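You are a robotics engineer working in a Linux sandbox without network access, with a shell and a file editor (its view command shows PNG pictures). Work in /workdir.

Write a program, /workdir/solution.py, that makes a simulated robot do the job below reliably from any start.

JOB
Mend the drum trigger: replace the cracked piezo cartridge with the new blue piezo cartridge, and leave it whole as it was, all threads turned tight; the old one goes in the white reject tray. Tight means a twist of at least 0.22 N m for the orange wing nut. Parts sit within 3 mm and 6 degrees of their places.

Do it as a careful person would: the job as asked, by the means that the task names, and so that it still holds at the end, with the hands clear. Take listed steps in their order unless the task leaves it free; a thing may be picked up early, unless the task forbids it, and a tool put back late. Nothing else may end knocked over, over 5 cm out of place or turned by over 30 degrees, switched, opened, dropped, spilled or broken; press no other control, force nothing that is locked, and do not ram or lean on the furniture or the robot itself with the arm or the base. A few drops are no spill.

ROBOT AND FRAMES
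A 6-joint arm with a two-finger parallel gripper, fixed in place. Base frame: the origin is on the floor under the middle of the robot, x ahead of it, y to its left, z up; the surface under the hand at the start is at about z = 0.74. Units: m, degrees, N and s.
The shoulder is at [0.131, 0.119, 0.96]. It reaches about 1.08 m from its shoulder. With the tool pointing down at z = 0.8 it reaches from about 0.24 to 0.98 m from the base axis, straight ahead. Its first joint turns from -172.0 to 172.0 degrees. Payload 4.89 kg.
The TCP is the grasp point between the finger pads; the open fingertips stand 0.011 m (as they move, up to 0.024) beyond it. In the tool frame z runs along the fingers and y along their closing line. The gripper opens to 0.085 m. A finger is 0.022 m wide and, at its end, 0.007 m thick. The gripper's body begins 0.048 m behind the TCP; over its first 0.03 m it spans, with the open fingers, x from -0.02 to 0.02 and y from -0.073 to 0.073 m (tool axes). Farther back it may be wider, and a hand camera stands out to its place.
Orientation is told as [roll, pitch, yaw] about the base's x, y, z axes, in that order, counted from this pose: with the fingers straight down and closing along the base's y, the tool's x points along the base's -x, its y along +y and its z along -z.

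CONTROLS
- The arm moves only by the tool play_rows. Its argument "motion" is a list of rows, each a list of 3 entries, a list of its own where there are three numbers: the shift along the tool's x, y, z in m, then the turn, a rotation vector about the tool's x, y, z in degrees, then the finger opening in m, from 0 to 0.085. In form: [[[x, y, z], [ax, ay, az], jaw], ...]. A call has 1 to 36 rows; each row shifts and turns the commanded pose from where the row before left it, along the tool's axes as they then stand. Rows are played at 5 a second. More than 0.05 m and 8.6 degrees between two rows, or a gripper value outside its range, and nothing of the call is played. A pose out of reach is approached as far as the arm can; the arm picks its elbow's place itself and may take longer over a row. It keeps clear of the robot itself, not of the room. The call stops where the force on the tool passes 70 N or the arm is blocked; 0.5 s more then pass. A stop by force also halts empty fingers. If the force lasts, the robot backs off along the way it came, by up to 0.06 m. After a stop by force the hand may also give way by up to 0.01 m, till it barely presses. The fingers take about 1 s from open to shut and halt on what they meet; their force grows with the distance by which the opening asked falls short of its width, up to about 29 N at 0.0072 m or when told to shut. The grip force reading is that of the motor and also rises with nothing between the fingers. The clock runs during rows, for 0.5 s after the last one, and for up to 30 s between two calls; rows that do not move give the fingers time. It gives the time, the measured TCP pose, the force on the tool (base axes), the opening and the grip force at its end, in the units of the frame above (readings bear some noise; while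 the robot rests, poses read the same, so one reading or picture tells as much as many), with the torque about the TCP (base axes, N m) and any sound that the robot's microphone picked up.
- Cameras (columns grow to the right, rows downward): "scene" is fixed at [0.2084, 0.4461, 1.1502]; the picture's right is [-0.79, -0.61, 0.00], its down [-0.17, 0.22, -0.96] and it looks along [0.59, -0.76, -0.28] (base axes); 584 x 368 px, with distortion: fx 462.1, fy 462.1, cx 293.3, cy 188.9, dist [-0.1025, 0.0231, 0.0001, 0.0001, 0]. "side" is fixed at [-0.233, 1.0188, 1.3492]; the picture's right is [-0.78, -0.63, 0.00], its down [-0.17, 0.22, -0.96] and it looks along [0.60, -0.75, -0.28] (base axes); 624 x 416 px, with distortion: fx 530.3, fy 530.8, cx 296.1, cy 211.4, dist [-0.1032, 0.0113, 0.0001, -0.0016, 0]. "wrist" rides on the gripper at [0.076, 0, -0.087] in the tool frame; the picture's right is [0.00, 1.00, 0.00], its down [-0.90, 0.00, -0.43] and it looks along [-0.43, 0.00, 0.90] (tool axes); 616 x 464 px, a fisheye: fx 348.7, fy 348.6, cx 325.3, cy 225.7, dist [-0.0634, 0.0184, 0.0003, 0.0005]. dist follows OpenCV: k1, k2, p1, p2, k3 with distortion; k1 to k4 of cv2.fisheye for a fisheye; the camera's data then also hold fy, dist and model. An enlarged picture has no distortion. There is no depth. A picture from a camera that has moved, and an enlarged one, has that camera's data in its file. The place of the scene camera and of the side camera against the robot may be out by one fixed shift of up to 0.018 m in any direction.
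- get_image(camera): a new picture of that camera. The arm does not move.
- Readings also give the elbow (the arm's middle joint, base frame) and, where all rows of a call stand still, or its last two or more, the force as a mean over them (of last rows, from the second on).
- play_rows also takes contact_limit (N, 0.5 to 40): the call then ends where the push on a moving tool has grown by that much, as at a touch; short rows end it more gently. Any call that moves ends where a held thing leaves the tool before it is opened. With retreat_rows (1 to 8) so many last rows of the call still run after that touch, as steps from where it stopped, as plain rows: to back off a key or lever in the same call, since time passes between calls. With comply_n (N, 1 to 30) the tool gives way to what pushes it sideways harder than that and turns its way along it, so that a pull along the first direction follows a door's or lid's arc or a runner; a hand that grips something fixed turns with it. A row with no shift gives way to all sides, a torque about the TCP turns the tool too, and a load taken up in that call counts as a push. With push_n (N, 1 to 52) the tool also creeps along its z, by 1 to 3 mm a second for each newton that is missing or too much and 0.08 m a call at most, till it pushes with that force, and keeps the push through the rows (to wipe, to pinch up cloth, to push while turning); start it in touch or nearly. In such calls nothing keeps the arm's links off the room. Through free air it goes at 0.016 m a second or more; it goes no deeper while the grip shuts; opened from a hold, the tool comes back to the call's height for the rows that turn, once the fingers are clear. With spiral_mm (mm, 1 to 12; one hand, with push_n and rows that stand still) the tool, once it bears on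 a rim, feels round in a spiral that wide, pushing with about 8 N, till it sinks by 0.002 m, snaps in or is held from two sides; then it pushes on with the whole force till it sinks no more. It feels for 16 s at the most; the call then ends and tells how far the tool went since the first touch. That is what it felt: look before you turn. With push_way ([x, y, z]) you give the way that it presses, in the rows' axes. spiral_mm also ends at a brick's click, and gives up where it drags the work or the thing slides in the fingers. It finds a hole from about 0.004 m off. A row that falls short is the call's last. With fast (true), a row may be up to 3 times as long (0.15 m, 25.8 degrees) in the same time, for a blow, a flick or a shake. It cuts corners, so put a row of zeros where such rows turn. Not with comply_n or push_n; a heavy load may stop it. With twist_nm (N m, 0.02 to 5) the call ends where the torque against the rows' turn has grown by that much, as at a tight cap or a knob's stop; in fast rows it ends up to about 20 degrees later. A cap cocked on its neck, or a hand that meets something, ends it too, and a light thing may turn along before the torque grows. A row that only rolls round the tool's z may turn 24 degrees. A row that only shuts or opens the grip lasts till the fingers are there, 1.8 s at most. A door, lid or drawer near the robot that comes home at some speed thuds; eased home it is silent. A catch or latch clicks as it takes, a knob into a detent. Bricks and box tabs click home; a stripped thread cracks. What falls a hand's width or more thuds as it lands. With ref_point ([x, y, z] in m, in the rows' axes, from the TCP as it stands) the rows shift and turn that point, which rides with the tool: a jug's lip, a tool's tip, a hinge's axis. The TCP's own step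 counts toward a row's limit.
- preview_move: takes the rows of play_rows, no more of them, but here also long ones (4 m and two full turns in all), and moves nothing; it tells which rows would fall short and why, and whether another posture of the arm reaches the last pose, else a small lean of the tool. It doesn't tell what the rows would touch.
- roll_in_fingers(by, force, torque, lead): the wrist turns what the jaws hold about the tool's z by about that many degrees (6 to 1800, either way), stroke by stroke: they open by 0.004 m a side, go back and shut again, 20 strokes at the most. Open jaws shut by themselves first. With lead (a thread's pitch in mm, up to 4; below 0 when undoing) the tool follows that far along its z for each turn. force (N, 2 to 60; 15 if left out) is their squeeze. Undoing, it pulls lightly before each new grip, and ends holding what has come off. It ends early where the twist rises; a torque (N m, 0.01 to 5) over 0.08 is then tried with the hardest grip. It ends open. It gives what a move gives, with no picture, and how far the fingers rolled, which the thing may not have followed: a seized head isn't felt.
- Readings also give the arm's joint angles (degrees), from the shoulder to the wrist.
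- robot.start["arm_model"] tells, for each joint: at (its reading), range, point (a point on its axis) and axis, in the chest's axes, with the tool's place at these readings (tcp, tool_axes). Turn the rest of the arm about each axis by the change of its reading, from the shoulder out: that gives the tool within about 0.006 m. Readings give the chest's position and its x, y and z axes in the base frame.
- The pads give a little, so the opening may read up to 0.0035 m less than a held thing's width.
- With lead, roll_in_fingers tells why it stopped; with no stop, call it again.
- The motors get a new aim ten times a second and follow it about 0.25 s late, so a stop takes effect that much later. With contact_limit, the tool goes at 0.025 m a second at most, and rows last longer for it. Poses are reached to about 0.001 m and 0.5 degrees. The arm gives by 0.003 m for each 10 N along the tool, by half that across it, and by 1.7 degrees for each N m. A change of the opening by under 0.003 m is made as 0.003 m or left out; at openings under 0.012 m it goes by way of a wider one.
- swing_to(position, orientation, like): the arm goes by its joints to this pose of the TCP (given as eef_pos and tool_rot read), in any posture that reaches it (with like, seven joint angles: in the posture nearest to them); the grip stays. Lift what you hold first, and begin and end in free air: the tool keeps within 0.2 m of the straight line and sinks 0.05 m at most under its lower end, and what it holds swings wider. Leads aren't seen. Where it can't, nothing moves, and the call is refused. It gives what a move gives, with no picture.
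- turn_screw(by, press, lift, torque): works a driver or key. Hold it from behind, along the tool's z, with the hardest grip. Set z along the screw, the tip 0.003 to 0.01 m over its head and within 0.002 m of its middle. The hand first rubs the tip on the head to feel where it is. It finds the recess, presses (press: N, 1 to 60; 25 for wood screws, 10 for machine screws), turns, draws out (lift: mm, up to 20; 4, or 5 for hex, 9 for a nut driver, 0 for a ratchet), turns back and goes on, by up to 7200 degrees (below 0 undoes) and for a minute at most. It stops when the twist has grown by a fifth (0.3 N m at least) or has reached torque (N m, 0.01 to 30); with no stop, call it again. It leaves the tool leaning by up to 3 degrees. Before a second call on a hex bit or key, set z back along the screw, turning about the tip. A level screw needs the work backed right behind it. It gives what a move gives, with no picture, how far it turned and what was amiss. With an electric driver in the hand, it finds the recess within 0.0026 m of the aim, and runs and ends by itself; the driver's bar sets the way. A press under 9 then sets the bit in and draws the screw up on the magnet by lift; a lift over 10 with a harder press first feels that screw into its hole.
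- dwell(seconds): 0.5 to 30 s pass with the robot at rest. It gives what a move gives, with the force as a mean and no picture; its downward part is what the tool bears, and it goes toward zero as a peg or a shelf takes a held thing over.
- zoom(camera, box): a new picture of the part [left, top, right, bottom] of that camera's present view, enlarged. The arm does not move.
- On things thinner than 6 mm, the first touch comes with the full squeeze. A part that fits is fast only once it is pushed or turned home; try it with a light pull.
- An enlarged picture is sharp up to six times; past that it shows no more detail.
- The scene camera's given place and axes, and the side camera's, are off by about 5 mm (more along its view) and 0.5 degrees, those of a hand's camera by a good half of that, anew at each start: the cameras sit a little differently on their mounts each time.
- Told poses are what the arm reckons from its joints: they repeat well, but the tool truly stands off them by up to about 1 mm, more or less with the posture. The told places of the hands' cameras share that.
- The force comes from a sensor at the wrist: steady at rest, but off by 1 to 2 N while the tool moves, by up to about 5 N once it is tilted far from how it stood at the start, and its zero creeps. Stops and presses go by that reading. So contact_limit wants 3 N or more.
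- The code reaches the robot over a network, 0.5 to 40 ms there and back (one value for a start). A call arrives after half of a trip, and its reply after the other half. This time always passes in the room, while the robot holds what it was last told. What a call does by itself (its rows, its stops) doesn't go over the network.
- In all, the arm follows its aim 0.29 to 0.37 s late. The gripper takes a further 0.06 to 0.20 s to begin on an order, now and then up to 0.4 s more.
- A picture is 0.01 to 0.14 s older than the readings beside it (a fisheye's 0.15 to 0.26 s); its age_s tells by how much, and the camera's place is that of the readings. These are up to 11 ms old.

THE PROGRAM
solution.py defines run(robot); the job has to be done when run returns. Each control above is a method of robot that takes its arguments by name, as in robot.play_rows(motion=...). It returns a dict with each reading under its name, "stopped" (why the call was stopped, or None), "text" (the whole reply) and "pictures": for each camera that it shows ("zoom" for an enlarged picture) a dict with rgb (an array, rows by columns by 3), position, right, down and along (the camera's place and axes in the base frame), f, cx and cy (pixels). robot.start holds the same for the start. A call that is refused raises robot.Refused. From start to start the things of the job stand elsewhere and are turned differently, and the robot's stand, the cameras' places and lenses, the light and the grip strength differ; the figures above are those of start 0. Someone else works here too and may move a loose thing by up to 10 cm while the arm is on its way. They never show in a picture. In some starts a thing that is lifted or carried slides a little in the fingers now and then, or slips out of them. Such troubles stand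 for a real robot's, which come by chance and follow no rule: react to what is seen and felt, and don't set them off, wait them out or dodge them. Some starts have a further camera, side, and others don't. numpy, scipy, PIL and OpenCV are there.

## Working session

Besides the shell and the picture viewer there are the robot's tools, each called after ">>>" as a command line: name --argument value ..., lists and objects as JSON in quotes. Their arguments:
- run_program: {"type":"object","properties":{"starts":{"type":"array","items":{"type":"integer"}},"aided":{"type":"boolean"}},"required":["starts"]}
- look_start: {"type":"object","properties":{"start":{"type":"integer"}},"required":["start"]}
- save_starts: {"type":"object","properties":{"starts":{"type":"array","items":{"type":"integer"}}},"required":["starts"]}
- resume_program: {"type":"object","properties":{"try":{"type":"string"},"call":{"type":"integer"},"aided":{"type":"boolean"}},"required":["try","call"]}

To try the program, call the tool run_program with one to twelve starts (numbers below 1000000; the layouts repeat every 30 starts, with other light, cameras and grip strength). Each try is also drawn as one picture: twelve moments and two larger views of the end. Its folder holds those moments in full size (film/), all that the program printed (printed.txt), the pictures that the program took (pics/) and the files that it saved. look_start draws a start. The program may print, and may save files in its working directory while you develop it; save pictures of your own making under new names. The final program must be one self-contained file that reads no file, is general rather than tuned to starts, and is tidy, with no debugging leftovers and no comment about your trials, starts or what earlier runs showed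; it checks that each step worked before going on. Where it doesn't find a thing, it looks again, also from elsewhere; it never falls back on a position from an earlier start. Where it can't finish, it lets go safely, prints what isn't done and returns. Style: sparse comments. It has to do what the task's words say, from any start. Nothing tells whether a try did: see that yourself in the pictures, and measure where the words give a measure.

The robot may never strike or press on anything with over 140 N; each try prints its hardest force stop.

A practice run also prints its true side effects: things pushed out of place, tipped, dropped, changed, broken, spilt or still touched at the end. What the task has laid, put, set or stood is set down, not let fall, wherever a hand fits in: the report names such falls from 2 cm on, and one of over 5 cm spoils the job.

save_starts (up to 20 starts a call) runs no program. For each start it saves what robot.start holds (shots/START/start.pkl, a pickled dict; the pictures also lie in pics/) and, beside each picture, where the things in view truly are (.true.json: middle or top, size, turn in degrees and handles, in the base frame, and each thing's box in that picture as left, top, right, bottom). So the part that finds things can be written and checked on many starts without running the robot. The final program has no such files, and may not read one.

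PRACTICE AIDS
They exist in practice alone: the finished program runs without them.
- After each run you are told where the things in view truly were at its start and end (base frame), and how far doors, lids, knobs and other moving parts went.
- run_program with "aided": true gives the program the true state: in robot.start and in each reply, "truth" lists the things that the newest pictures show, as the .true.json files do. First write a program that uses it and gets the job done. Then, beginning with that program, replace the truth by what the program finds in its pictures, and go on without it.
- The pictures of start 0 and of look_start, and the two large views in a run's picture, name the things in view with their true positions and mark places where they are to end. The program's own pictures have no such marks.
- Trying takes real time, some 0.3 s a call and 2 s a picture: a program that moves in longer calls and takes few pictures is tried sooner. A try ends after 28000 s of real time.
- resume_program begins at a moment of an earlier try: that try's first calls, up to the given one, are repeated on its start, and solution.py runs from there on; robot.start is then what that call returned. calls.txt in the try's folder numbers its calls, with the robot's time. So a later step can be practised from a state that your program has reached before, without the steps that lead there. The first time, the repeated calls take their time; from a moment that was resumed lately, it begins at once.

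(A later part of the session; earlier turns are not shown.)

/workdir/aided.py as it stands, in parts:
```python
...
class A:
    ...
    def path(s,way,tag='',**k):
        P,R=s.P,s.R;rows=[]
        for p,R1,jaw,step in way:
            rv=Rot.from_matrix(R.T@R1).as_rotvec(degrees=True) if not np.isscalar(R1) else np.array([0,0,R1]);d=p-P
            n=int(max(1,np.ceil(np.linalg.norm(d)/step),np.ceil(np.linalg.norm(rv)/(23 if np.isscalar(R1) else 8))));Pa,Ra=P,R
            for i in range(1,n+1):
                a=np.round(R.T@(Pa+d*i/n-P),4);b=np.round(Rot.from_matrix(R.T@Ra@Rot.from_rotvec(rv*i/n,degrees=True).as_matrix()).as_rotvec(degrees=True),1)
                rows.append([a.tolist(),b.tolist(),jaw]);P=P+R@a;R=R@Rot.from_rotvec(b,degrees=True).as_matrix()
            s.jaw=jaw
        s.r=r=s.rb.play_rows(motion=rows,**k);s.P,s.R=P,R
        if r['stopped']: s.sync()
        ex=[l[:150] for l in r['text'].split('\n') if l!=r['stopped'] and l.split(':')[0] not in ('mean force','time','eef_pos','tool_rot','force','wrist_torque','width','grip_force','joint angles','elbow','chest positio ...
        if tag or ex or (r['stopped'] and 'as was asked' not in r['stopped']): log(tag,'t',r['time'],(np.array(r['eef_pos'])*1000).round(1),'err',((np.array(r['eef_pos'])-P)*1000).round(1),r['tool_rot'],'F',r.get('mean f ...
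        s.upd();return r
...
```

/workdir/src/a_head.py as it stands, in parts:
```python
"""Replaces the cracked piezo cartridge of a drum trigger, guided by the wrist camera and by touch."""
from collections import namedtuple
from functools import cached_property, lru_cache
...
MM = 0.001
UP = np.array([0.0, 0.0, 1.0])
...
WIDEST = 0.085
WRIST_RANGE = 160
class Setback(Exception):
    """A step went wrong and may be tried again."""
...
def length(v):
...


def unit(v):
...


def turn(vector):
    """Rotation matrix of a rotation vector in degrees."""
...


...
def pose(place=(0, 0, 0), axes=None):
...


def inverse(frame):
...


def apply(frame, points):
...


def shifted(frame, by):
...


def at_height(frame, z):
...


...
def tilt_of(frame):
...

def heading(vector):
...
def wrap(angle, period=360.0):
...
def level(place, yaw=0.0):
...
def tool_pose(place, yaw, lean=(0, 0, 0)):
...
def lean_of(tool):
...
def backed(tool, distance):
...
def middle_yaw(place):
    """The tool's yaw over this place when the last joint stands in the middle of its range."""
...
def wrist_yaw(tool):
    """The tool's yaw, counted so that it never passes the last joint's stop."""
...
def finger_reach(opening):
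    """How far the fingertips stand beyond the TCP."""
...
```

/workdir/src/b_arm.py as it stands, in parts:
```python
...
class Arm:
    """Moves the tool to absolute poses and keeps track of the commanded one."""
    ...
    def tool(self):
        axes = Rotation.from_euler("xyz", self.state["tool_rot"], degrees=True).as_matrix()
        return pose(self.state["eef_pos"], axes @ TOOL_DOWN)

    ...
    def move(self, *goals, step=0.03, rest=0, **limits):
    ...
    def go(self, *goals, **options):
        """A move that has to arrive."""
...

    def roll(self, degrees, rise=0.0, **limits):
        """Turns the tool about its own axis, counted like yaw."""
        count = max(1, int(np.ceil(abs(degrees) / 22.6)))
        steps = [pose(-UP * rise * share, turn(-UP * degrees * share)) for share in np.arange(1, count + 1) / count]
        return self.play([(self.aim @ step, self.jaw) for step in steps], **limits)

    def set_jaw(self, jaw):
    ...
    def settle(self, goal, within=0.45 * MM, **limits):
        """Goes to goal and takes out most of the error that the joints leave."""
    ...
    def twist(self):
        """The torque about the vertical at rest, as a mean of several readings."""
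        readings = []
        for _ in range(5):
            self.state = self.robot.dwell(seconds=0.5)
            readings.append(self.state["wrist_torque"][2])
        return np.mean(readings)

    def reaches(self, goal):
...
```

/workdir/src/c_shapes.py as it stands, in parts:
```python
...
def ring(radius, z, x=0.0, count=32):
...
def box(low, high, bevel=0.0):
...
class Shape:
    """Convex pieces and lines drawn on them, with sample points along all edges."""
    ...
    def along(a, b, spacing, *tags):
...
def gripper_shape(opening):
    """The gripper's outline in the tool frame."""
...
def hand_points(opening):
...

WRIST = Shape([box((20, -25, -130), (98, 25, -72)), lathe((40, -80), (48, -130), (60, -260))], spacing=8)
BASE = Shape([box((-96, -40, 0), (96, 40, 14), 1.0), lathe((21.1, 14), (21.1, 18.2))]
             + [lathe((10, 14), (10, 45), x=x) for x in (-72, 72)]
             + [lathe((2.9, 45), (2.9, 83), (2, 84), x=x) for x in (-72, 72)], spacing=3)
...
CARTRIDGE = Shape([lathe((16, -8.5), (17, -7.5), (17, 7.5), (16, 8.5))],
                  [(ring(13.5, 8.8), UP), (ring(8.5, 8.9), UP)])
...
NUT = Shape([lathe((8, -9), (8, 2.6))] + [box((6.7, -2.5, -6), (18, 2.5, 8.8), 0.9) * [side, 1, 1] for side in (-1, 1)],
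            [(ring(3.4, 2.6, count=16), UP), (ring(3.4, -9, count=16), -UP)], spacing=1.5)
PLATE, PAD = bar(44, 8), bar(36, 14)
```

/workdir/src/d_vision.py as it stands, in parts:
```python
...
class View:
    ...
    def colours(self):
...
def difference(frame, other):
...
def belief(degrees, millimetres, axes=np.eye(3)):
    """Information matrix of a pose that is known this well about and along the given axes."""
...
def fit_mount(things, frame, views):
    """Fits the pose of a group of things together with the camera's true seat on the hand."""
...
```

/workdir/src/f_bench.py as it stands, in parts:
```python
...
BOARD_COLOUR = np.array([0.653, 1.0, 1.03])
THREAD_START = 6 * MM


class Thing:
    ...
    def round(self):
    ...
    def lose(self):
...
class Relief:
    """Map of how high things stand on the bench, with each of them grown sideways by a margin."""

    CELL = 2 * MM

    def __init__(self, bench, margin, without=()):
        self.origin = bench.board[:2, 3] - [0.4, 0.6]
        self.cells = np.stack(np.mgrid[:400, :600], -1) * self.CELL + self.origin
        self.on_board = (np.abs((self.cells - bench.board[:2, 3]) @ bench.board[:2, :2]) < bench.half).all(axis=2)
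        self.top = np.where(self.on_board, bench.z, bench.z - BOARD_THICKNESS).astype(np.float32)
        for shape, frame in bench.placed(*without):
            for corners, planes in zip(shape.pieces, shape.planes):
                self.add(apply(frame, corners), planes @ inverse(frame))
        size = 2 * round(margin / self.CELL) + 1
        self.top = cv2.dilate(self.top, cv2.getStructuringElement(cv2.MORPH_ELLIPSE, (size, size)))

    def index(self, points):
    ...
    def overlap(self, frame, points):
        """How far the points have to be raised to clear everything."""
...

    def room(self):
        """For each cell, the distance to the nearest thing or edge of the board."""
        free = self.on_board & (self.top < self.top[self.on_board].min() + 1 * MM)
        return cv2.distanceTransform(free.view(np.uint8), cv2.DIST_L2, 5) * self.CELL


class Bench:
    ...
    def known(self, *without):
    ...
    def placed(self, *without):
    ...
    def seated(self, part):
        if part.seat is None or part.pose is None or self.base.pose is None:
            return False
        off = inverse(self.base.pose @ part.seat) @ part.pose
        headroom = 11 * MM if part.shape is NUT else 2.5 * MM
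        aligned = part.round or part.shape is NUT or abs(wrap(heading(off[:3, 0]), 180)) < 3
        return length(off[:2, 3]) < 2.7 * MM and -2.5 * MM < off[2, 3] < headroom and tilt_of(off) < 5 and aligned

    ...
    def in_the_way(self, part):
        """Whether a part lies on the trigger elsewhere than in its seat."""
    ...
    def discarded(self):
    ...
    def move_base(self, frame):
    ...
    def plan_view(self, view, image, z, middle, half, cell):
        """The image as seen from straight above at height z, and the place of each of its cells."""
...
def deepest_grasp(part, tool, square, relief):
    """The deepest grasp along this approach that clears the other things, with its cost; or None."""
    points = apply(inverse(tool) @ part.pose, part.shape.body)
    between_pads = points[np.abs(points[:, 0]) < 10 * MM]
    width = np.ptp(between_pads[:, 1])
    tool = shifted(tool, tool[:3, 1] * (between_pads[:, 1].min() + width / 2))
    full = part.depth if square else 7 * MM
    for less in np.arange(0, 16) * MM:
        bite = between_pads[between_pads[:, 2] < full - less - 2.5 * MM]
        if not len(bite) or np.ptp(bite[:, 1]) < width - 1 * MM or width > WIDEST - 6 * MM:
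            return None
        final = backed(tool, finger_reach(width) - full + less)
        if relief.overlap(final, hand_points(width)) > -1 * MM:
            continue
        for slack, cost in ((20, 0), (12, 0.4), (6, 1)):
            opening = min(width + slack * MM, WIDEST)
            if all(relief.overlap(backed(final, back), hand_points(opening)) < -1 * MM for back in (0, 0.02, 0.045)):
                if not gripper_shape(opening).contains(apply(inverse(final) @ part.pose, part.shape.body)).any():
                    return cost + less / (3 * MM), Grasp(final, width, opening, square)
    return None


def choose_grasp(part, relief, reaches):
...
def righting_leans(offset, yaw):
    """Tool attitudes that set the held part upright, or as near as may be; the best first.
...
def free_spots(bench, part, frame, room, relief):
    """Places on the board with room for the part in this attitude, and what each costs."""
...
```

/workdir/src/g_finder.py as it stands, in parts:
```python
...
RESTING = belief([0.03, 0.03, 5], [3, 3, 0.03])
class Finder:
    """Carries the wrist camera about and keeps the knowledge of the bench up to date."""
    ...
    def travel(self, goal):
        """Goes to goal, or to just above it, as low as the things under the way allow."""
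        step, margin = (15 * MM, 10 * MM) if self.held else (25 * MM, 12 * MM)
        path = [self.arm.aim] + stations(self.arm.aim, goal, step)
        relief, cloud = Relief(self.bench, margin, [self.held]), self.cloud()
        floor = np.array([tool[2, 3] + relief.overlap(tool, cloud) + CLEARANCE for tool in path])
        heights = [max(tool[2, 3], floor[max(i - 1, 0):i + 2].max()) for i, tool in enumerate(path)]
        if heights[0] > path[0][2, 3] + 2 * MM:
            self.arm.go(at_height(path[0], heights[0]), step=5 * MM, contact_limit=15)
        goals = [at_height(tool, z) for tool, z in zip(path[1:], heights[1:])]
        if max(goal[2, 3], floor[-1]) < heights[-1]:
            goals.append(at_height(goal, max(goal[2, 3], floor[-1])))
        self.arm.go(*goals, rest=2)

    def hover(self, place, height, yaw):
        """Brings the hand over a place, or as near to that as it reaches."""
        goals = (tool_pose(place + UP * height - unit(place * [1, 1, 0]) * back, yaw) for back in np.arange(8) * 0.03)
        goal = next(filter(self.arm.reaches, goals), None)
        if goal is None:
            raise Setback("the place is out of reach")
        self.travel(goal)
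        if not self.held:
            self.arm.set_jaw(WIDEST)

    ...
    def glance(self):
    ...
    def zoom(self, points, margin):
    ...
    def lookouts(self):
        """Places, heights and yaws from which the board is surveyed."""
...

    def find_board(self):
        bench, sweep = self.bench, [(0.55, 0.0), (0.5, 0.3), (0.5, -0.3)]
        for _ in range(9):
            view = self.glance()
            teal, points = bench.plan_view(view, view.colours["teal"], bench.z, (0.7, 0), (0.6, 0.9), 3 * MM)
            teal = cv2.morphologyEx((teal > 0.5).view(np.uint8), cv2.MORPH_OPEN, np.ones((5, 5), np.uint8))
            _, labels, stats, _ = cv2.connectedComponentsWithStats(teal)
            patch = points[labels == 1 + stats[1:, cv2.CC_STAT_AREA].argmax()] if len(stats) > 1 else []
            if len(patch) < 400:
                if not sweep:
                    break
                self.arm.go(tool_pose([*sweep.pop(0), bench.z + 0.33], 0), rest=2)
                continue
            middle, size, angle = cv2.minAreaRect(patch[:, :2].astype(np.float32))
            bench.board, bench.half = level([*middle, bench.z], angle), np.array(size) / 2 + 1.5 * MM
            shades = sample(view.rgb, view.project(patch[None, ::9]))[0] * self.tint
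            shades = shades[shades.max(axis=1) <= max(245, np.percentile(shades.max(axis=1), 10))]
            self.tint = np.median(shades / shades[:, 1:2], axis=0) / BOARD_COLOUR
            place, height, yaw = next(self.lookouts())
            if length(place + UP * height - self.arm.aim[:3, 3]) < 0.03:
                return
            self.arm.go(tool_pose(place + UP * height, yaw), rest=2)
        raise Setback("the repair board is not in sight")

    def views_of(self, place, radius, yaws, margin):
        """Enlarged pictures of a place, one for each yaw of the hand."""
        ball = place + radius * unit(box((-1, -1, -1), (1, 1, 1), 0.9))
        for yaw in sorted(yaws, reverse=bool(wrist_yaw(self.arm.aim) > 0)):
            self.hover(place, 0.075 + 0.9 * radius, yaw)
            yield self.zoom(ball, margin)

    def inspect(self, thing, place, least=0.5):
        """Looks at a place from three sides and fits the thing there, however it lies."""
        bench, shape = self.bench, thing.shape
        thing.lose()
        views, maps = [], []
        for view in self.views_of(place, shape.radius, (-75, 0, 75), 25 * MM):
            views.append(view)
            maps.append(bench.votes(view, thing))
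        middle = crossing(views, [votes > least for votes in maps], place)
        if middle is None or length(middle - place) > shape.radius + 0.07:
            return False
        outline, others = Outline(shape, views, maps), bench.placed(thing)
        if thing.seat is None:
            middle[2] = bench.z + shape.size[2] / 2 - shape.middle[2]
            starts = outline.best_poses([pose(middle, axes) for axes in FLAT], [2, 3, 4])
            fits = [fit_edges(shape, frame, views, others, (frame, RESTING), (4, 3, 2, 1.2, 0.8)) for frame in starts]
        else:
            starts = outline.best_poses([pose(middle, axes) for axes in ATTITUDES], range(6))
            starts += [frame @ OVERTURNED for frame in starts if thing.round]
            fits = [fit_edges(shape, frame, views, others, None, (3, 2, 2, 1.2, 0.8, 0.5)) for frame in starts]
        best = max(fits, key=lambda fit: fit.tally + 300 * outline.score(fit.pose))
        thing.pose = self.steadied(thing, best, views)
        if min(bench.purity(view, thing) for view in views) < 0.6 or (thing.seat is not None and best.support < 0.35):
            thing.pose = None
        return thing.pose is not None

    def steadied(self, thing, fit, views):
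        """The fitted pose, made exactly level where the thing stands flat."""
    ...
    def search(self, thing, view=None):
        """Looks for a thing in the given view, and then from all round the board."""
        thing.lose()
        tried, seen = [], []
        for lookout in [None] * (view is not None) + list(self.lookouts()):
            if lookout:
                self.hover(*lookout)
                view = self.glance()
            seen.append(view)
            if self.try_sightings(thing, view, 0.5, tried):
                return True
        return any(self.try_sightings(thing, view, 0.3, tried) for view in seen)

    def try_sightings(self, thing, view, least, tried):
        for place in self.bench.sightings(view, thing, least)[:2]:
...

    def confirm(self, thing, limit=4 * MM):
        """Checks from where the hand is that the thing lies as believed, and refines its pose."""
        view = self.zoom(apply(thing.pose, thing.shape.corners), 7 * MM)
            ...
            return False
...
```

```bash
cd /workdir; python3 - <<'E'
s=open('src/c_shapes.py').read()
s=s.replace('''WRIST = Shape(''','''def joint_points(tool):
    """Points round the arm's wrist joints, in the base frame."""
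    outward = turn(UP * middle_yaw(tool[:3, 3]))[:, 0]
    sideways, last = np.cross(UP, outward), backed(tool, 0.242)[:3, 3]
    inner = last - 0.1 * unit(np.cross(tool[:3, 2], sideways))
    return np.vstack([centre + 0.068 * BALL for centre in (last, inner, inner - 0.127 * sideways)])


BALL = np.vstack([ring(np.cos(angle), np.sin(angle), count=20) for angle in np.linspace(-1.5, 1.5, 11)])
WRIST = Shape(''')
open('src/c_shapes.py','w').write(s)
s=open('src/f_bench.py').read()
s=s.replace('''        for shape, frame in bench.placed(*without):
            for corners''','''        unseen = self.cells[..., 0] - self.cells[self.on_board][:, 0].max() - 0.07
        self.top += np.clip(2 * unseen, 0, 0.28)
        for shape, frame in bench.placed(*without):
            for corners''')
s=s.replace('''    """Map of how high things stand on the bench, with each of them grown sideways by a margin."""''','''    """Map of how high things stand on the bench, each grown sideways by a margin.

    The ground well behind the board counts as taken."""''')
s=s.replace('''    def room(self):''','''    def hand_overlap(self, tool, points):
        return max(self.overlap(tool, points), self.overlap(np.eye(4), joint_points(tool)))

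    def room(self):''')
s=s.replace("relief.overlap(final, hand_points(width))","relief.hand_overlap(final, hand_points(width))").replace("relief.overlap(backed(final, back), hand_points(opening)) < -1 * MM for back in (0, 0.02, 0.045)):","relief.hand_overlap(backed(final, back), hand_points(opening)) < -1 * MM\n                   for back in (0, APPROACH / 2, APPROACH)):")
s=s.replace("THREAD_START = 6 * MM\n","THREAD_START = 6 * MM\nAPPROACH = 45 * MM\n")
open('src/f_bench.py','w').write(s)
s=open('src/g_finder.py').read()
s=s.replace("relief.overlap(tool, cloud)","relief.hand_overlap(tool, cloud)")
s=s.replace("ball = place + radius * unit(box((-1, -1, -1), (1, 1, 1), 0.9))\n","").replace("yield self.zoom(ball, margin)","yield self.zoom(place + radius * BALL, margin)").replace('''hand."""
                for yaw''','''hand."""
        for yaw''')
s=s.replace('''            starts += [frame @ OVERTURNED for frame in starts if thing.round]
''','''            starts += [frame @ OVERTURNED for frame in starts if thing.round]
            starts += [seat for seat in [bench.base.pose @ thing.seat] if length(seat[:3, 3] - middle) < 0.02]
''')
s=s.replace('''        thing.lose()
        tried, seen = [], []
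''','''        thing.lose()
        tried, seen = [], []
        hidden_by_likeness = "grey" in thing.colours and thing.last_place is not None
        if hidden_by_likeness and self.bench.on_other_thing(thing) and self.inspect(thing, thing.last_place, 0.2):
            return True
''').replace('''        hidden_by_likeness = "grey" in thing.colours and thing.last_place is not None
        if hidden_by_likeness and self.bench.on_other_thing(thing) and self.inspect(thing, thing.last_place, 0.2):
            return True
''','')
s=s.replace('''            if self.try_sightings(thing, view, 0.5, tried):
                return True
''','''            if self.try_sightings(thing, view, 0.5, tried):
                return True
            if len(seen) == 1 and thing.last_place is not None and self.inspect(thing, thing.last_place, 0.2):
                return True
''')
s=s.replace("thing.pose = self.steadied(thing, best, views)\n        if min(bench.purity(view, thing) for view in views) < 0.6 or (thing.seat is not None and best.support < 0.35):\n            thing.pose = None","thing.pose = self.steadied(thing, best, views)\n        if best.support < 0.3 or np.mean([bench.purity(view, thing) for view in views]) < 0.7:\n            thing.pose = None")
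i=s.index('    def confirm')
s=s[:i]+'''    def confirm(self, thing):
        """Checks from where the hand is that the thing lies as believed, and refines its pose."""
        view = self.zoom(apply(thing.pose, thing.shape.corners), 7 * MM)
        starts = [thing.pose @ level((0, 0, 0), yaw) for yaw in ((0, -15, 15, -30, 30) if thing.shape is NUT else (0,))]
        fit = max((fit_edges(thing.shape, start, [view], self.bench.placed(thing), (start, RESTING),
                             (3, 2, 1.2, 0.8, 0.5)) for start in starts), key=lambda fit: fit.tally)
        if fit.support < 0.4 or length(fit.pose[:3, 3] - thing.pose[:3, 3]) > 4 * MM:
            return False
        if thing is self.bench.base:
            self.bench.move_base(fit.pose)
        thing.pose = fit.pose
        return self.bench.purity(view, thing) > 0.6

    def expect(self, thing):
        if not self.confirm(thing):
            thing.lose()
            raise Setback(f"the {thing.name} is not where it was")

    def feel_board(self):
        """Measures the board's height with the fingertips, on a bare spot."""
        bench, arm, view = self.bench, self.arm, self.glance()
        half = np.abs(bench.board[:2, :2]) @ bench.half + 0.01
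        teal, points = bench.plan_view(view, view.colours["teal"], bench.z, bench.board[:2, 3], half, 3 * MM)
        teal = cv2.morphologyEx((teal > 0.5).view(np.uint8), cv2.MORPH_CLOSE, np.ones((3, 3), np.uint8))
        room = np.minimum(cv2.distanceTransform(teal, cv2.DIST_L2, 5) * 3 * MM, 0.09)
        merit = room - 0.1 * np.linalg.norm(points - bench.board[:3, 3], axis=2)
        spot = tool_pose(points.reshape(-1, 3)[merit.argmax()] + UP * finger_reach(0), 0)
        arm.set_jaw(0)
        arm.go(shifted(spot, UP * 0.15), shifted(spot, UP * 0.035))
        touched = arm.move(shifted(spot, -UP * 0.03), step=3 * MM, contact_limit=3.5)
        bench.board = at_height(bench.board, arm.tool[2, 3] - finger_reach(0)) if touched else bench.board
        arm.go(shifted(spot, UP * 0.15))
        if not touched:
            raise Setback("the board was not felt")

    def find_trigger(self):
        """Finds the base wherever it stands; what is seated on it has gone along."""
        bench, base = self.bench, self.bench.base
        if not self.search(base):
            raise Setback("the trigger is not in sight")

    def calibrate(self):
        """Fits the camera's true seat on the hand to views of the whole trigger."""
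        bench, base = self.bench, self.bench.base
        views = list(self.views_of(base.place, 0.1, (-120, -40, 40, 120), 8 * MM))
        group = [(BASE, np.eye(4))] + [(part.shape, part.seat) for part in bench.parts if bench.seated(part)]
        frame, mount, support = fit_mount(group, base.pose, views)
        if support < 0.45:
            raise Setback("the trigger does not look as it should")
        bench.move_base(frame)
        self.mount = mount


'''
s=s.replace('''    def find_trigger(self):
        """Finds the base wherever it stands; what is seated on it has gone along."""
        bench, base = self.bench, self.bench.base
        if not self.search(base):
            raise Setback("the trigger is not in sight")
''','''    def find_base(self):
        """Finds the base wherever it stands now; what is seated on it has gone along."""
        bench, base = self.bench, self.bench.base
        before = base.pose
        riders = {part: part.pose for part in bench.parts if bench.seated(part)}
        for part in riders:
            part.pose = None
        found = self.search(base)
        frame, base.pose = base.pose, before
        for part, place in riders.items():
            part.pose = place
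        if not found:
            raise Setback("the trigger is not in sight")
        reversed_ends = before is not None and frame[:3, 0] @ before[:3, 0] < 0
        bench.move_base(frame @ level((0, 0, 0), 180 * reversed_ends))
''')
open('src/g_finder.py','w').write(s)
E
cat > src/h_handler.py <<'E'
# ---------------------------------------------------------------- handling parts

PITCH = 1 * MM
SWING_OPENING = 48 * MM
WANTED_TWIST = 0.42
LEAST_TWIST = 0.28


class Handler(Finder):
    """Grips, carries, seats and turns the parts."""

    def close_on(self, part, grasp):
        arm, relative = self.arm, inverse(part.pose) @ grasp.tool
        self.travel(backed(grasp.tool, APPROACH))
        arm.set_jaw(grasp.opening)
        self.expect(part)
        arm.go(backed(part.pose @ relative, APPROACH))
        if arm.move(part.pose @ relative, step=4 * MM, rest=2, contact_limit=5):
            part.lose()
            raise Setback("the fingers met something on their way down")
        self.expect(part)
        if length((part.pose @ relative - arm.tool)[:2, 3]) > 0.5 * MM:
            arm.settle(part.pose @ relative, contact_limit=8)
        arm.set_jaw(0)
        if not -4.5 * MM < arm.width - grasp.width < 4 * MM:
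            part.lose()
            raise Setback("the fingers did not close on it")

    def take(self, part):
        """Counts the gripped part as held, and notes how it sits in the fingers."""
        self.confirm(part)
        self.held, self.offset = part, inverse(self.arm.tool) @ part.pose
        self.arm.load_width = self.arm.width

    def check_grip(self):
        """Measures how far the held part has slid or swung in the fingers."""
        part, tool = self.held, self.arm.tool
        view = self.zoom(apply(tool @ self.offset, part.shape.corners), 9 * MM)
        for swing in (0.05, 6):
            prior = belief([0.1, swing, 0.7], [0.1, 0.3, 3], tool[:3, :3])
            starts = [shifted(part.pose, -UP * slide * MM) for slide in (0, 3, 6, 9)]
            fit = max((fit_edges(part.shape, start, [view], (), (start, prior)) for start in starts),
                      key=lambda fit: fit.tally)
            if fit.support > 0.55:
                self.offset, part.pose = inverse(tool) @ fit.pose, fit.pose
                return

    def release(self, opening=16 * MM):
        """Opens the fingers and draws them clear."""
        arm = self.arm
        if self.held:
            self.held.pose = arm.tool @ self.offset
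        self.held = arm.load_width = None
        if arm.jaw < arm.width - 1 * MM:
            arm.set_jaw(min(arm.width + opening, WIDEST))
        arm.move(backed(arm.aim, APPROACH), step=5 * MM, rest=2, contact_limit=12)

    def resting_pose(self, tool, spot, relief):
        """The tool's pose with the held part standing over spot; None if the hand is in the way."""
        tool = shifted(tool, [*(spot - (tool @ self.offset)[:2, 3]), 0])
        tool = shifted(tool, UP * relief.overlap(tool @ self.offset, self.held.shape.body))
        gap = max(relief.hand_overlap(tool, hand_points(self.arm.width + wider)) for wider in (0, 16 * MM))
        tool = shifted(tool, UP * max(gap, 0))
        return tool if gap < (6 * MM if length(lean_of(tool)) > 10 else 0.5 * MM) and self.arm.reaches(tool) else None

    def set_down(self, goal):
        part, arm, wanted = self.held, self.arm, goal @ self.offset
        self.travel(goal)
        arm.move(shifted(goal, -UP * 5 * MM), step=3 * MM, contact_limit=4)
        if arm.tool[2, 3] > goal[2, 3] + 10 * MM:
            raise Setback("something lies where it was to be set down")
        self.release()
        part.pose = at_height(part.pose, wanted[2, 3])
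        if tilt_of(wanted) > 2 or not self.confirm(part):
            part.lose()

    def put_aside(self):
        """Sets the held part down on a bare spot of the board, as upright as the hand can."""
        bench, part = self.bench, self.held
        relief = Relief(bench, 2 * MM, [part])
        room, options = relief.room(), []
        part.pose = self.arm.tool @ self.offset
        for quarter in range(4):
            yaw = wrap(heading(bench.base.pose[:3, 0]) + 90 * quarter)
            turning = abs(yaw - wrist_yaw(self.arm.aim)) / 1500 + 0.1 * (quarter % 2) + 0.2 * (abs(yaw) > 110)
            for rank, tool in enumerate(righting_leans(self.offset, yaw)):
                options += [(cost + turning + 0.25 * rank, tool, spot)
                            for cost, spot in free_spots(bench, part, tool @ self.offset, room, relief)]
        for _, tool, spot in sorted(options, key=lambda option: option[0]):
            goal = self.resting_pose(tool, spot, relief)
            if goal is not None:
                return self.set_down(goal)
        raise Setback("there is no room to set it down")

    def seating_pose(self, part):
        """The tool's pose with the held part in its seat."""
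        bench = self.bench
        seat = bench.base.pose @ part.seat
        if part is bench.cap:
            seat[:2, 3] = (seat[:2, 3] + bench.new.pose[:2, 3]) / 2
        if part.shape is NUT:
            seat = shifted(seat, UP * THREAD_START)
        spin = heading((tool_pose((0, 0, 0), 0) @ self.offset)[:3, 0])
        seat = seat @ level((0, 0, 0), spin if part.round or part.shape is NUT else 0)
        tools = [seat @ level((0, 0, 0), yaw) @ inverse(self.offset) for yaw in (0, 180)]
        return min(tools, key=lambda tool: abs(wrist_yaw(tool) - wrist_yaw(self.arm.aim)) + 3 * abs(wrist_yaw(tool)))

    def seat(self, part):
        """Lowers the held part into its seat, feeling for it where it catches."""
        arm = self.arm
        for _ in range(3):
            self.travel(self.seating_pose(part))
            if not self.confirm(self.bench.base):
                raise Setback("the trigger is not where it was")
            self.check_grip()
            goal = self.seating_pose(part)
            entry = Relief(self.bench, 2 * MM, [part]).overlap(goal @ self.offset, part.shape.body)
            arm.settle(shifted(goal, UP * (entry + 3 * MM)), contact_limit=5)
            arm.move(at_height(arm.aim, goal[2, 3] - 3 * MM), step=2.5 * MM, contact_limit=4)
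            if arm.tool[2, 3] > goal[2, 3] + 2 * MM:
                arm.play([(arm.aim, 0)] * 3, push_n=6, spiral_mm=3)
            if arm.tool[2, 3] < goal[2, 3] + 2 * MM:
                self.release()
                part.pose = level(goal @ self.offset[:, 3][:, None][:, 0][:4] @ np.eye(4)[:, :3], heading(part.pose[:3, 0]))
                return
        raise Setback("it does not go into its seat")

    def regrip(self, nut, sense):
        """Grips the nut's hub where the wrist has most room to turn on; returns the degrees that it has."""
        arm, middle = self.arm, middle_yaw(nut.place)
        start = middle - sense * 70 + wrap(heading(nut.pose[:3, 0]) - middle + sense * 70, 180)
        arm.set_jaw(SWING_OPENING)
        place = nut.place + UP * (finger_reach(NUT.size[1]) - nut.depth)
        arm.go(tool_pose(place, wrist_yaw(arm.aim)))
        arm.roll(start - wrist_yaw(arm.aim))
        arm.set_jaw(0)
        if not 11 * MM < arm.width < 24 * MM:
            nut.lose()
            raise Setback("the fingers did not close on its hub")
        return min(180, WRIST_RANGE - sense * (start - middle))

    def turn_nut(self, nut, degrees, **options):
        """Turns the gripped nut and follows its thread; returns why it stopped early, or None."""
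        arm, seat = self.arm, (self.bench.base.pose @ nut.seat)[2, 3]
        before = wrist_yaw(arm.tool)
        rise = np.clip(nut.place[2] + degrees / 360 * PITCH, seat, seat + THREAD_START + PITCH) - nut.place[2]
        stop = arm.roll(degrees, rise, **options)
        turned = wrist_yaw(arm.tool) - before
        nut.pose = level(nut.pose[:3, 3] + UP * rise * turned / degrees, heading(nut.pose[:3, 0]) + turned)
        return stop

    def turn_off(self, nut):
        """Undoes the gripped nut until a light pull lifts it."""
        nut.tight = False
        seat = (self.bench.base.pose @ nut.seat)[2, 3]
        least = max(2, 2 * (seat + THREAD_START + PITCH - nut.place[2]) / PITCH)
        for stroke in range(1, 30):
            self.turn_nut(nut, self.regrip(nut, 1))
            if stroke > least - 0.5:
                self.confirm(nut)
                offset = inverse(self.arm.tool) @ nut.pose
                if not self.arm.move(shifted(self.arm.aim, UP * 4 * MM), step=2 * MM, contact_limit=3):
                    self.held, self.offset, self.arm.load_width = nut, offset, self.arm.width
                    return
        raise Setback("it does not come off its stud")

    def turn_home(self, nut):
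        """Runs the gripped nut down its thread and tightens it; returns the twist that it holds."""
        arm, seat = self.arm, (self.bench.base.pose @ nut.seat)[2, 3]
        arm.set_jaw(SWING_OPENING)
        zero, twists = arm.twist(), [0.0]
        for stroke in range(30):
            end = self.regrip(nut, -1)
            end = wrist_yaw(arm.aim) - end
            if stroke < 2 and nut.place[2] > seat + THREAD_START / 2:
                arm.go(shifted(arm.aim, -UP * 1 * MM))
            while (room := wrist_yaw(arm.aim) - end) > 4:
                if twists[-1] < 0.12:
                    pace = 22.6 if nut.place[2] > seat + 1.5 * PITCH else 12
                    stop = self.turn_nut(nut, -room, pace=pace, twist_nm=0.22)
                    if not stop and arm.state["wrist_torque"][2] - zero < 0.1:
                        break
                else:
                    self.turn_nut(nut, -np.clip((WANTED_TWIST - twists[-1]) * 100, 6, 15), pace=5)
                twists.append(arm.twist() - zero)
                stalled = len(twists) > 3 and LEAST_TWIST < twists[-1] < twists[-4] + 0.03
                if twists[-1] > WANTED_TWIST or stalled or len(twists) > 40:
                    return max(twists)
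            if twists[-1] > 0.12:
                nut.pose = nut.pose @ level((0, 0, 0), 20)
        return max(twists)


E
python3 - <<'E'
s=open('/workdir/src/h_handler.py').read()
s=s.replace("part.pose = level(goal @ self.offset[:, 3][:, None][:, 0][:4] @ np.eye(4)[:, :3], heading(part.pose[:3, 0]))","part.pose = level(apply(goal, self.offset[:3, 3]), heading(part.pose[:3, 0]))")
s=s.replace("            end = self.regrip(nut, -1)\n            end = wrist_yaw(arm.aim) - end\n","            room = self.regrip(nut, -1)\n            end = wrist_yaw(arm.aim) - room\n")
open('/workdir/src/h_handler.py','w').write(s)
s=open('/workdir/src/b_arm.py').read()
s=s.replace("def roll(self, degrees, rise=0.0, **limits):","def roll(self, degrees, rise=0.0, pace=22.6, **limits):").replace("abs(degrees) / 22.6","abs(degrees) / pace")
s=s.replace('''            return False
        rows, _''','''            return False
        if 0.45 < length(goal[:2, 3]) < 0.85 and goal[2, 3] < 1 and length(lean_of(goal)) < 5:
            return True
        rows, _''')
open('/workdir/src/b_arm.py','w').write(s)
E
cat > src/i_job.py <<'E'
# ---------------------------------------------------------------- the job

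class Repair(Handler):
    """Works toward the mended trigger from whatever state the bench is in."""

    def get_bearings(self):
        bench = self.bench
        self.find_board()
        self.feel_board()
        self.find_base()
        for part in bench.parts:
            if part is not bench.new:
                part.pose = bench.base.pose @ part.seat
        self.calibrate()
        self.hover(*next(self.lookouts()))
        self.find_board()

    def take_stock(self):
        """Checks the trigger from close by and the loose things from above, and finds what has gone astray."""
        bench = self.bench
        self.hover(bench.base.place, 0.11, 90 if wrist_yaw(self.arm.aim) > 0 else -90)
        if not self.confirm(bench.base):
            self.find_base()
        top = [part for part in bench.parts if bench.seated(part) and part.shape is not NUT][-1:]
        if top and not self.confirm(top[0]):
            self.inspect(top[0], top[0].place, 0.2)
        self.hover(*next(self.lookouts()))
        view = self.glance()
        for thing in bench.known(bench.base):
            if not bench.seated(thing) and bench.purity(view, thing) < 0.4:
                thing.lose()
        for thing in bench.things:
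            if thing.pose is None:
                self.search(thing, view)

    def next_step(self):
        bench = self.bench
        astray = [part for part in bench.parts if bench.in_the_way(part)]
        if astray:
            return self.remove, max(astray, key=lambda part: part.place[2])
        missing = [part for part in bench.stack if not bench.seated(part)]
        if missing and missing[0].shape is not NUT:
            covering = [part for part in bench.stack[bench.stack.index(missing[0]):] if bench.seated(part)]
            if covering:
                return self.remove, covering[-1]
        if bench.old.pose is not None and not bench.discarded():
            if bench.tray.pose is not None or bench.seated(bench.old):
                return self.remove, bench.old
        for part in bench.stack:
            if part in missing:
                return self.install, part
            if part.shape is NUT and not part.tight:
                return self.tighten, part
        return None if bench.discarded() else (self.remove, bench.old)

    def grip(self, part):
        """Closes the fingers on the part and returns the grasp; or makes room for that and returns None."""
        if part.pose is None:
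            raise Setback("it is not in sight")
        grasp = choose_grasp(part, Relief(self.bench, 2 * MM, [part]), self.arm.reaches)
        if grasp:
            self.close_on(part, grasp)
        else:
            self.make_room(part)
        return grasp

    def make_room(self, part):
        bench = self.bench
        for other in sorted(bench.known(part, bench.base, bench.tray), key=lambda other: length(other.place - part.place)):
            pile = [other]
            if bench.seated(other):
                pile = [above for above in bench.parts[bench.parts.index(other):] if bench.seated(above)]
            if part not in pile and choose_grasp(part, Relief(bench, 2 * MM, [part, *pile]), self.arm.reaches):
                self.busy.append(part)
                if pile[-1] not in self.busy:
                    return self.remove(pile[-1])
        raise Setback("the fingers find no room round it")

    def remove(self, part):
        """Takes a part to the tray if it is the cracked one, or else to a bare spot of the board."""
        bench = self.bench
        on_stud = part.shape is NUT and bench.seated(part)
        if not self.grip(part):
            return
        if on_stud:
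            self.turn_off(part)
        else:
            self.take(part)
        if part is bench.old and bench.tray.pose is not None:
            self.discard()
        else:
            self.put_aside()

    def discard(self):
        bench, tray = self.bench, self.bench.tray
        for _ in range(3):
            relief = Relief(bench, 2 * MM, [self.held])
            yaws = sorted(wrap(heading(tray.pose[:3, 0]) + np.arange(4) * 90),
                          key=lambda yaw: abs(yaw - wrist_yaw(self.arm.aim)))
            goals = (self.resting_pose(tool_pose((0, 0, 0), yaw), tray.place[:2], relief) for yaw in yaws)
            goal = next((goal for goal in goals if goal is not None), None)
            if goal is None:
                raise Setback("the hand cannot get into the tray")
            self.travel(shifted(goal, UP * 0.04))
            if self.confirm(tray):
                return self.set_down(goal)
            if not self.search(tray, self.glance()):
                break
        raise Setback("the tray is not where it was")

    def install(self, part):
        grasp = self.grip(part)
        if not grasp:
            return
        self.take(part)
        if not grasp.square:
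            return self.put_aside()
        self.seat(part)
        self.expect(part)

    def tighten(self, nut):
        if not self.grip(nut):
            return
        twist = self.turn_home(nut)
        self.release()
        if not self.inspect(nut, nut.place) or not self.bench.seated(nut):
            raise Setback("it has left its stud")
        if twist < LEAST_TWIST or nut.place[2] > (self.bench.base.pose @ nut.seat)[2, 3] + 2 * MM:
            self.remove(nut)
            raise Setback("it did not run down its thread")
        nut.tight = True

    def free_hand(self):
        """After a setback, sets down whatever is held and draws the fingers clear."""
        arm = self.arm
        for _ in range(3):
            try:
                if self.held and arm.width > arm.load_width - 4 * MM:
                    self.put_aside()
                else:
                    break
                return
            except (Setback, self.robot.Refused):
                continue
        part, arm.load_width = self.held, None
        if part and arm.width > 5 * MM:
            arm.move(at_height(arm.aim, self.bench.z), step=3 * MM, contact_limit=4)
        self.release()
        if part:
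            part.lose()

    def attempt(self, step, *parts):
        self.busy = []
        try:
            step(*parts)
            return True
        except (Setback, self.robot.Refused) as trouble:
            print("Setback in", step.__name__, *(part.name for part in parts), "-", trouble)
            if isinstance(trouble, Slipped):
                self.forget_held()
            self.free_hand()
            return False

    def forget_held(self):
        part, part.pose = self.held, self.arm.tool @ self.offset
        self.held = self.arm.load_width = None
        part.lose()

    def undone(self):
        bench = self.bench
        left = [f"the {part.name} is not in its seat" for part in bench.stack if not bench.seated(part)]
        left += [f"the {nut.name} is not tight" for nut in bench.nuts if bench.seated(nut) and not nut.tight]
        return left + ["the cracked cartridge is not in the tray"] * (not bench.discarded())

    def work(self):
        if not any(self.attempt(self.get_bearings) for _ in range(3)):
            return
        tries = Counter()
        while tries.total() < 60 and max(tries.values(), default=0) < 9:
            if not self.attempt(self.take_stock):
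                tries["stock"] += 1
                continue
            step = self.next_step()
            if step is None:
                return
            tries[step] += 1
            self.attempt(*step)


def run(robot):
    repair = Repair(robot)
    repair.work()
    left = repair.undone()
    print("Not done: " + "; ".join(left) if left else "The trigger is mended and the cracked cartridge is in the tray.")
E
sed -i 's/^from collections import namedtuple/from collections import Counter, namedtuple/' src/a_head.py
python3 - <<'E'
s=open('/workdir/src/i_job.py').read()
s=s.replace("        part, part.pose = self.held, self.arm.tool @ self.offset\n","        part = self.held\n        part.pose = self.arm.tool @ self.offset\n")
open('/workdir/src/i_job.py','w').write(s)
E
cat > hooks.py <<'E'


# ===== development hooks (not part of the final program)
import pickle, time, copy, traceback
LOG = open('log.txt', 'w'); T0 = time.time(); JOB = []; DEPTH = [0]; NSAVE = [0]; TRUTH = {}
def log(*a): print('%5.0f|%4.0f' % (JOB[0].arm.state['time'] if JOB else 0, time.time() - T0), ' ' * DEPTH[0], *a, file=LOG, flush=True)
def ps(f): return 'None' if f is None else '[%.1f %.1f %.1f] t%.1f y%.1f' % (*f[:3, 3] * 1000, tilt_of(f), heading(f[:3, 0]))
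def short(a):
    if isinstance(a, Thing): return a.name.split()[0] if a.shape in (NUT, CARTRIDGE) else a.name.split()[-1]
    if isinstance(a, Grasp): return 'grasp(yaw%.0f lean%.0f w%.1f o%.0f sq%d)' % (wrist_yaw(a.tool), length(lean_of(a.tool)), a.width * 1e3, a.opening * 1e3, a.square)
    if isinstance(a, np.ndarray): return ps(a) if a.shape == (4, 4) else str((a * 1000).round().astype(int))
    if isinstance(a, (float, np.floating)): return '%.2f' % a
    return '' if isinstance(a, View) else str(a)
FITS = []; VIEWS = []
_fit = fit_edges
def fit_edges(*a, **k):
    r = _fit(*a, **k); FITS.append(r); return r
_pur = Bench.purity; PUR = []
def purity(s, v, t):
    r = _pur(s, v, t); PUR.append(round(float(r), 2)); return r
Bench.purity = purity
_view = Finder.view
def view(s, p):
    v = _view(s, p); VIEWS.append((p, v.tool, s.arm.width)); return v
Finder.view = view
def trace(cls, name, enter=False, save=False):
    f = getattr(cls, name)
    def g(s, *a, **k):
        if enter: log(name, *map(short, a))
        DEPTH[0] += 1; n, m, v = len(FITS), len(PUR), len(VIEWS); before = copy.copy([t.pose for t in s.bench.things])
        try: r = f(s, *a, **k)
        except Exception as e:
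            DEPTH[0] -= 1; log('!!', name, repr(e)[:150]); raise
        DEPTH[0] -= 1; x = []
        if save:
            NSAVE[0] += 1; x += ['#%d' % NSAVE[0]]
            pickle.dump(dict(name=name, args=[s.bench.things.index(q) if isinstance(q, Thing) else q for q in a], before=before, after=[t.pose for t in s.bench.things], board=s.bench.board, half=s.bench.half, mount=s.mount, tint=s.tint, result=r, time=s.arm.state['time'],
                views=[({**p, 'rgb': cv2.imencode('.jpg', p['rgb'], [1, 97])[1]}, t, w) for p, t, w in VIEWS[v:]]), open('v%03d.pkl' % NSAVE[0], 'wb'))
            if len(FITS) > n: x += ['sup %.2f' % max(FITS[n:], key=lambda q: q.tally).support]
            x += PUR[m:]
            t = a[0] if a and isinstance(a[0], Thing) else s.held
            if t: x += [ps(t.pose)]
        if name in ('take', 'check_grip'): x += ['offset', ps(s.offset)]
        if name == 'calibrate': x += [ps(s.bench.base.pose), (difference(s.mount, np.eye(4)) * np.r_[[57.3] * 3, [1e3] * 3]).round(2)]
        if name in ('find_board', 'feel_board'): x += [ps(s.bench.board), s.bench.half.round(3), np.round(s.tint, 2)]
        if not enter or r is not None: log('>', name, *map(short, a), '=', short(r) if r is not None else '', *x)
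        if DEPTH[0] == 0: del VIEWS[:], FITS[:]
        return r
    g.__name__ = name; setattr(cls, name, g)
for n in ('confirm', 'inspect', 'check_grip', 'calibrate'): trace(Repair, n, save=True)
for n in ('find_board', 'feel_board', 'take'): trace(Repair, n)
for n in ('search', 'remove', 'install', 'tighten', 'close_on', 'set_down', 'seat', 'turn_off', 'turn_home', 'make_room', 'free_hand', 'take_stock'): trace(Repair, n, enter=True)
_play = Arm.play
def play(s, w, **k):
    try: r = _play(s, w, **k)
    finally:
        st = s.state
        if st['stopped'] or 'push_n' in k or 'out of reach' in st['text']:
            ex = [l[:170] for l in st['text'].split('\n') if l != st['stopped'] and l.split(':')[0] not in ('mean force','time','eef_pos','tool_rot','force','wrist_torque','width','grip_force','joint angles','elbow','chest position','chest axes',"joints allow a turn about the tool's z of")]
            log('  stop', k, (st['stopped'] or '')[:40], 'at', np.round(np.multiply(st['eef_pos'], 1e3), 1), st['tool_rot'][2], 'goal', (w[-1][0][:3, 3] * 1e3).round(1), 'F', st['force'], 'Tz', st['wrist_torque'][2], 'w', st['width'], *ex)
    return r
Arm.play = play
_tw = Arm.twist
def twist(s):
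    r = _tw(s); log('  twist %.2f yaw %.0f z %.1f w %.1f' % (r, s.state['tool_rot'][2], s.state['eef_pos'][2] * 1e3, s.width * 1e3)); return r
Arm.twist = twist
_init = Finder.__init__
def init(s, robot):
    _init(s, robot); JOB.append(s)
Finder.__init__ = init
_run = run
def run(robot):
    try: _run(robot)
    except SystemExit: pass
    except Exception: log(traceback.format_exc()); print('CRASH', traceback.format_exc()[-600:])
    for t in JOB[0].bench.things: log('END', short(t), ps(t.pose), t.tight)
E
cat > build.sh <<'E'
#!/bin/bash
cd /workdir; cat src/[a-z]_*.py > solution.py
if [ "$1" != final ]; then cat hooks.py "$@" >> solution.py; fi
python3 -m py_compile solution.py && wc -l solution.py
E
chmod +x build.sh; ./build.sh; cd /tmp && python3 -c "
import time;t=time.time();exec(open('/workdir/solution.py').read());print(time.time()-t, len(hand_points(.04)), len(PLATE.body), len(NUT.body),len(CARTRIDGE.body))
t=time.time();gripper_shape(.033);print(time.time()-t)"; python3 --version
```

```text
1587 solution.py
0.7456729412078857 11090 2616 388 644
0.025801420211791992
Python 3.13.15
```

```bash
cd /workdir; wc -l src/*
```

```text
  126 src/a_head.py
  100 src/b_arm.py
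  128 src/c_shapes.py
  191 src/d_vision.py
   65 src/e_outline.py
  285 src/f_bench.py
  228 src/g_finder.py
  193 src/h_handler.py
  195 src/i_job.py
 1511 total
```

>>> run_program --starts '[0]'

```text
start 0: the program ran to its end; ended at 432 s after 260 calls; force stops 0; side effects: none; picture: runs/012_start0/film.png
truly, at the start (base frame, m): blue piezo cartridge middle [0.605, -0.114, 0.757], turned 25.0 degrees; yellow cushion cap middle [0.765, -0.09, 0.784], turned -90.0 degrees; strike plate middle [0.765, -0.09, 0.798], turned -90.0 degrees; black rubber pad middle [0.765, -0.09, 0.809], turned -90.0 degrees; orange wing nut middle [0.765, -0.018, 0.825], turned -90.0 degrees; orange wing nut middle [0.766, -0.162, 0.825], turned -90.0 degrees; cracked piezo cartridge middle [0.765, -0.09, 0.771], turned -90.0 degrees; scrap top [0.795, -0.315, 0.753], turned -90.0 degrees; trigger base middle [0.765, -0.09, 0.791], turned -90.0 degrees; repair board middle [0.735, -0.09, 0.744], turned -90.0 degrees; white reject tray middle [0.795, -0.315, 0.76], turned -90.0 degrees
truly, at the end (base frame, m): blue piezo cartridge middle [0.605, -0.114, 0.757], turned 25.0 degrees; yellow cushion cap middle [0.765, -0.09, 0.784], turned -90.0 degrees; strike plate middle [0.765, -0.09, 0.798], turned -90.0 degrees; black rubber pad middle [0.765, -0.09, 0.809], turned -90.0 degrees; orange wing nut middle [0.765, -0.018, 0.825], turned -90.0 degrees; orange wing nut middle [0.766, -0.162, 0.825], turned -90.0 degrees; cracked piezo cartridge middle [0.765, -0.09, 0.771], turned -90.0 degrees; scrap top [0.795, -0.315, 0.753], turned -90.0 degrees; trigger base middle [0.765, -0.09, 0.791], turned -90.0 degrees; repair board middle [0.735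, -0.09, 0.744], turned -90.0 degrees; white reject tray middle [0.795, -0.315, 0.76], turned -90.0 degrees; trigger leaflet middle [1.099, -0.116, 0.873], turned -83.0 degrees
Setback in get_bearings - the trigger is not in sight
Setback in get_bearings - the trigger is not in sight
Setback in get_bearings - the trigger is not in sight
Not done: the new cartridge is not in its seat; the cushion cap is not in its seat; the strike plate is not in its seat; the rubber pad is not in its seat; the first wing nut is not in its seat; the second wing nut is not in its seat; the cracked cartridge is not in the tray
```

```bash
cd /workdir; cut -c1-200 runs/012_start0/log.txt | head -120
```

```text
    2|   4  > find_board =  [733.0 -90.0 749.0] t0.0 y90.0 [0.353 0.152] [0.94 1.   1.01]
   11|   9     stop {'contact_limit': 3.5} stopped in row 14: the force on the tool at [673.8  81.2 772.6] 0.1 goal [673.5  81.5 742.9] F [0.3, 0.5, 0.7] Tz 0.03 w 0.0
   13|  10  > feel_board =  [733.0 -90.0 748.7] t0.0 y90.0 [0.353 0.152] [0.94 1.   1.01]
   13|  10  search base
   27|  20   > inspect base [740 -91 757] 0.50 = False #1 sup 0.15 None
   42|  31   > inspect base [762 -77 757] 0.50 = False #2 sup 0.16 None
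   56|  41   > inspect base [762 -18 757] 0.50 = False #3 sup 0.16 None
   65|  48   > inspect base [ 746 -164  757] 0.50 = False #4 sup 0.19 None
   83|  60   > inspect base [ 762 -105  757] 0.50 = False #5 sup 0.17 None
   96|  70   > inspect base [ 763 -162  757] 0.50 = False #6 sup 0.18 None
  105|  77   > inspect base [748 -18 757] 0.50 = False #7 sup 0.14 None
  121|  88   > inspect base [740 -90 757] 0.30 = False #8 sup 0.11 None
  129|  94   > inspect base [762 -77 757] 0.30 = False #9 sup 0.17 None
  138| 100   > inspect base [ 762 -104  757] 0.30 = False #10 sup 0.17 None
  138| 100  > search base = False
  138| 100  free_hand
  146| 106  > find_board =  [733.0 -90.0 748.7] t0.0 y90.0 [0.353 0.152] [0.94 1.   1.01]
  155| 112     stop {'contact_limit': 3.5} stopped in row 14: the force on the tool at [673.1  81.5 772.7] 0.0 goal [673.5  81.5 742.6] F [0.1, -0.2, 0.7] Tz -0.02 w 0.0
  156| 113  > feel_board =  [733.0 -90.0 748.8] t0.0 y90.0 [0.353 0.152] [0.94 1.   1.01]
  156| 113  search base
  171| 124   > inspect base [739 -89 757] 0.50 = False #11 sup 0.10 None
  184| 134   > inspect base [761 -76 757] 0.50 = False #12 sup 0.17 None
  197| 144   > inspect base [762 -16 757] 0.50 = False #13 sup 0.14 None
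  207| 151   > inspect base [ 746 -162  757] 0.50 = False #14 sup 0.15 None
  225| 164   > inspect base [ 762 -103  757] 0.50 = False #15 sup 0.15 None
  238| 175   > inspect base [ 763 -163  757] 0.50 = False #16 sup 0.18 None
  248| 182   > inspect base [748 -19 757] 0.50 = False #17 sup 0.13 None
  264| 192   > inspect base [740 -89 757] 0.30 = False #18 sup 0.11 None
  272| 199   > inspect base [761 -77 757] 0.30 = False #19 sup 0.17 None
  280| 206   > inspect base [ 762 -102  757] 0.30 = False #20 sup 0.15 None
  280| 206  > search base = False
  280| 206  free_hand
  289| 212  > find_board =  [733.0 -90.0 748.8] t0.0 y90.0 [0.353 0.152] [0.94 1.   1.01]
  298| 218     stop {'contact_limit': 3.5} stopped in row 14: the force on the tool at [673.3  81.1 772.6] -0.2 goal [673.5  81.5 742.7] F [0.0, 0.0, 0.7] Tz 0.01 w 0.0
  300| 220  > feel_board =  [733.0 -90.0 748.7] t0.0 y90.0 [0.353 0.152] [0.94 1.   1.01]
  300| 220  search base
  314| 230   > inspect base [740 -89 757] 0.50 = False #21 sup 0.10 None
  330| 241   > inspect base [764 -74 757] 0.50 = False #22 sup 0.19 None
  344| 252   > inspect base [761 -16 757] 0.50 = False #23 sup 0.14 None
  354| 260   > inspect base [ 746 -161  757] 0.50 = False #24 sup 0.11 None
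  374| 275   > inspect base [ 763 -106  757] 0.50 = False #25 sup 0.15 None
  388| 285   > inspect base [748 -20 757] 0.50 = False #26 sup 0.14 None
  398| 293   > inspect base [ 763 -164  757] 0.50 = False #27 sup 0.16 None
  411| 302   > inspect base [740 -89 757] 0.30 = False #28 sup 0.15 None
  420| 308   > inspect base [761 -76 757] 0.30 = False #29 sup 0.16 None
  428| 315   > inspect base [ 763 -104  757] 0.30 = False #30 sup 0.16 None
  428| 315  > search base = False
  428| 315  free_hand
  432| 316  END base None False
  432| 316  END tray None False
  432| 316  END cracked None False
  432| 316  END new None False
  432| 316  END cap None False
  432| 316  END plate None False
  432| 316  END pad None False
  432| 316  END first None False
  432| 316  END second None False
```

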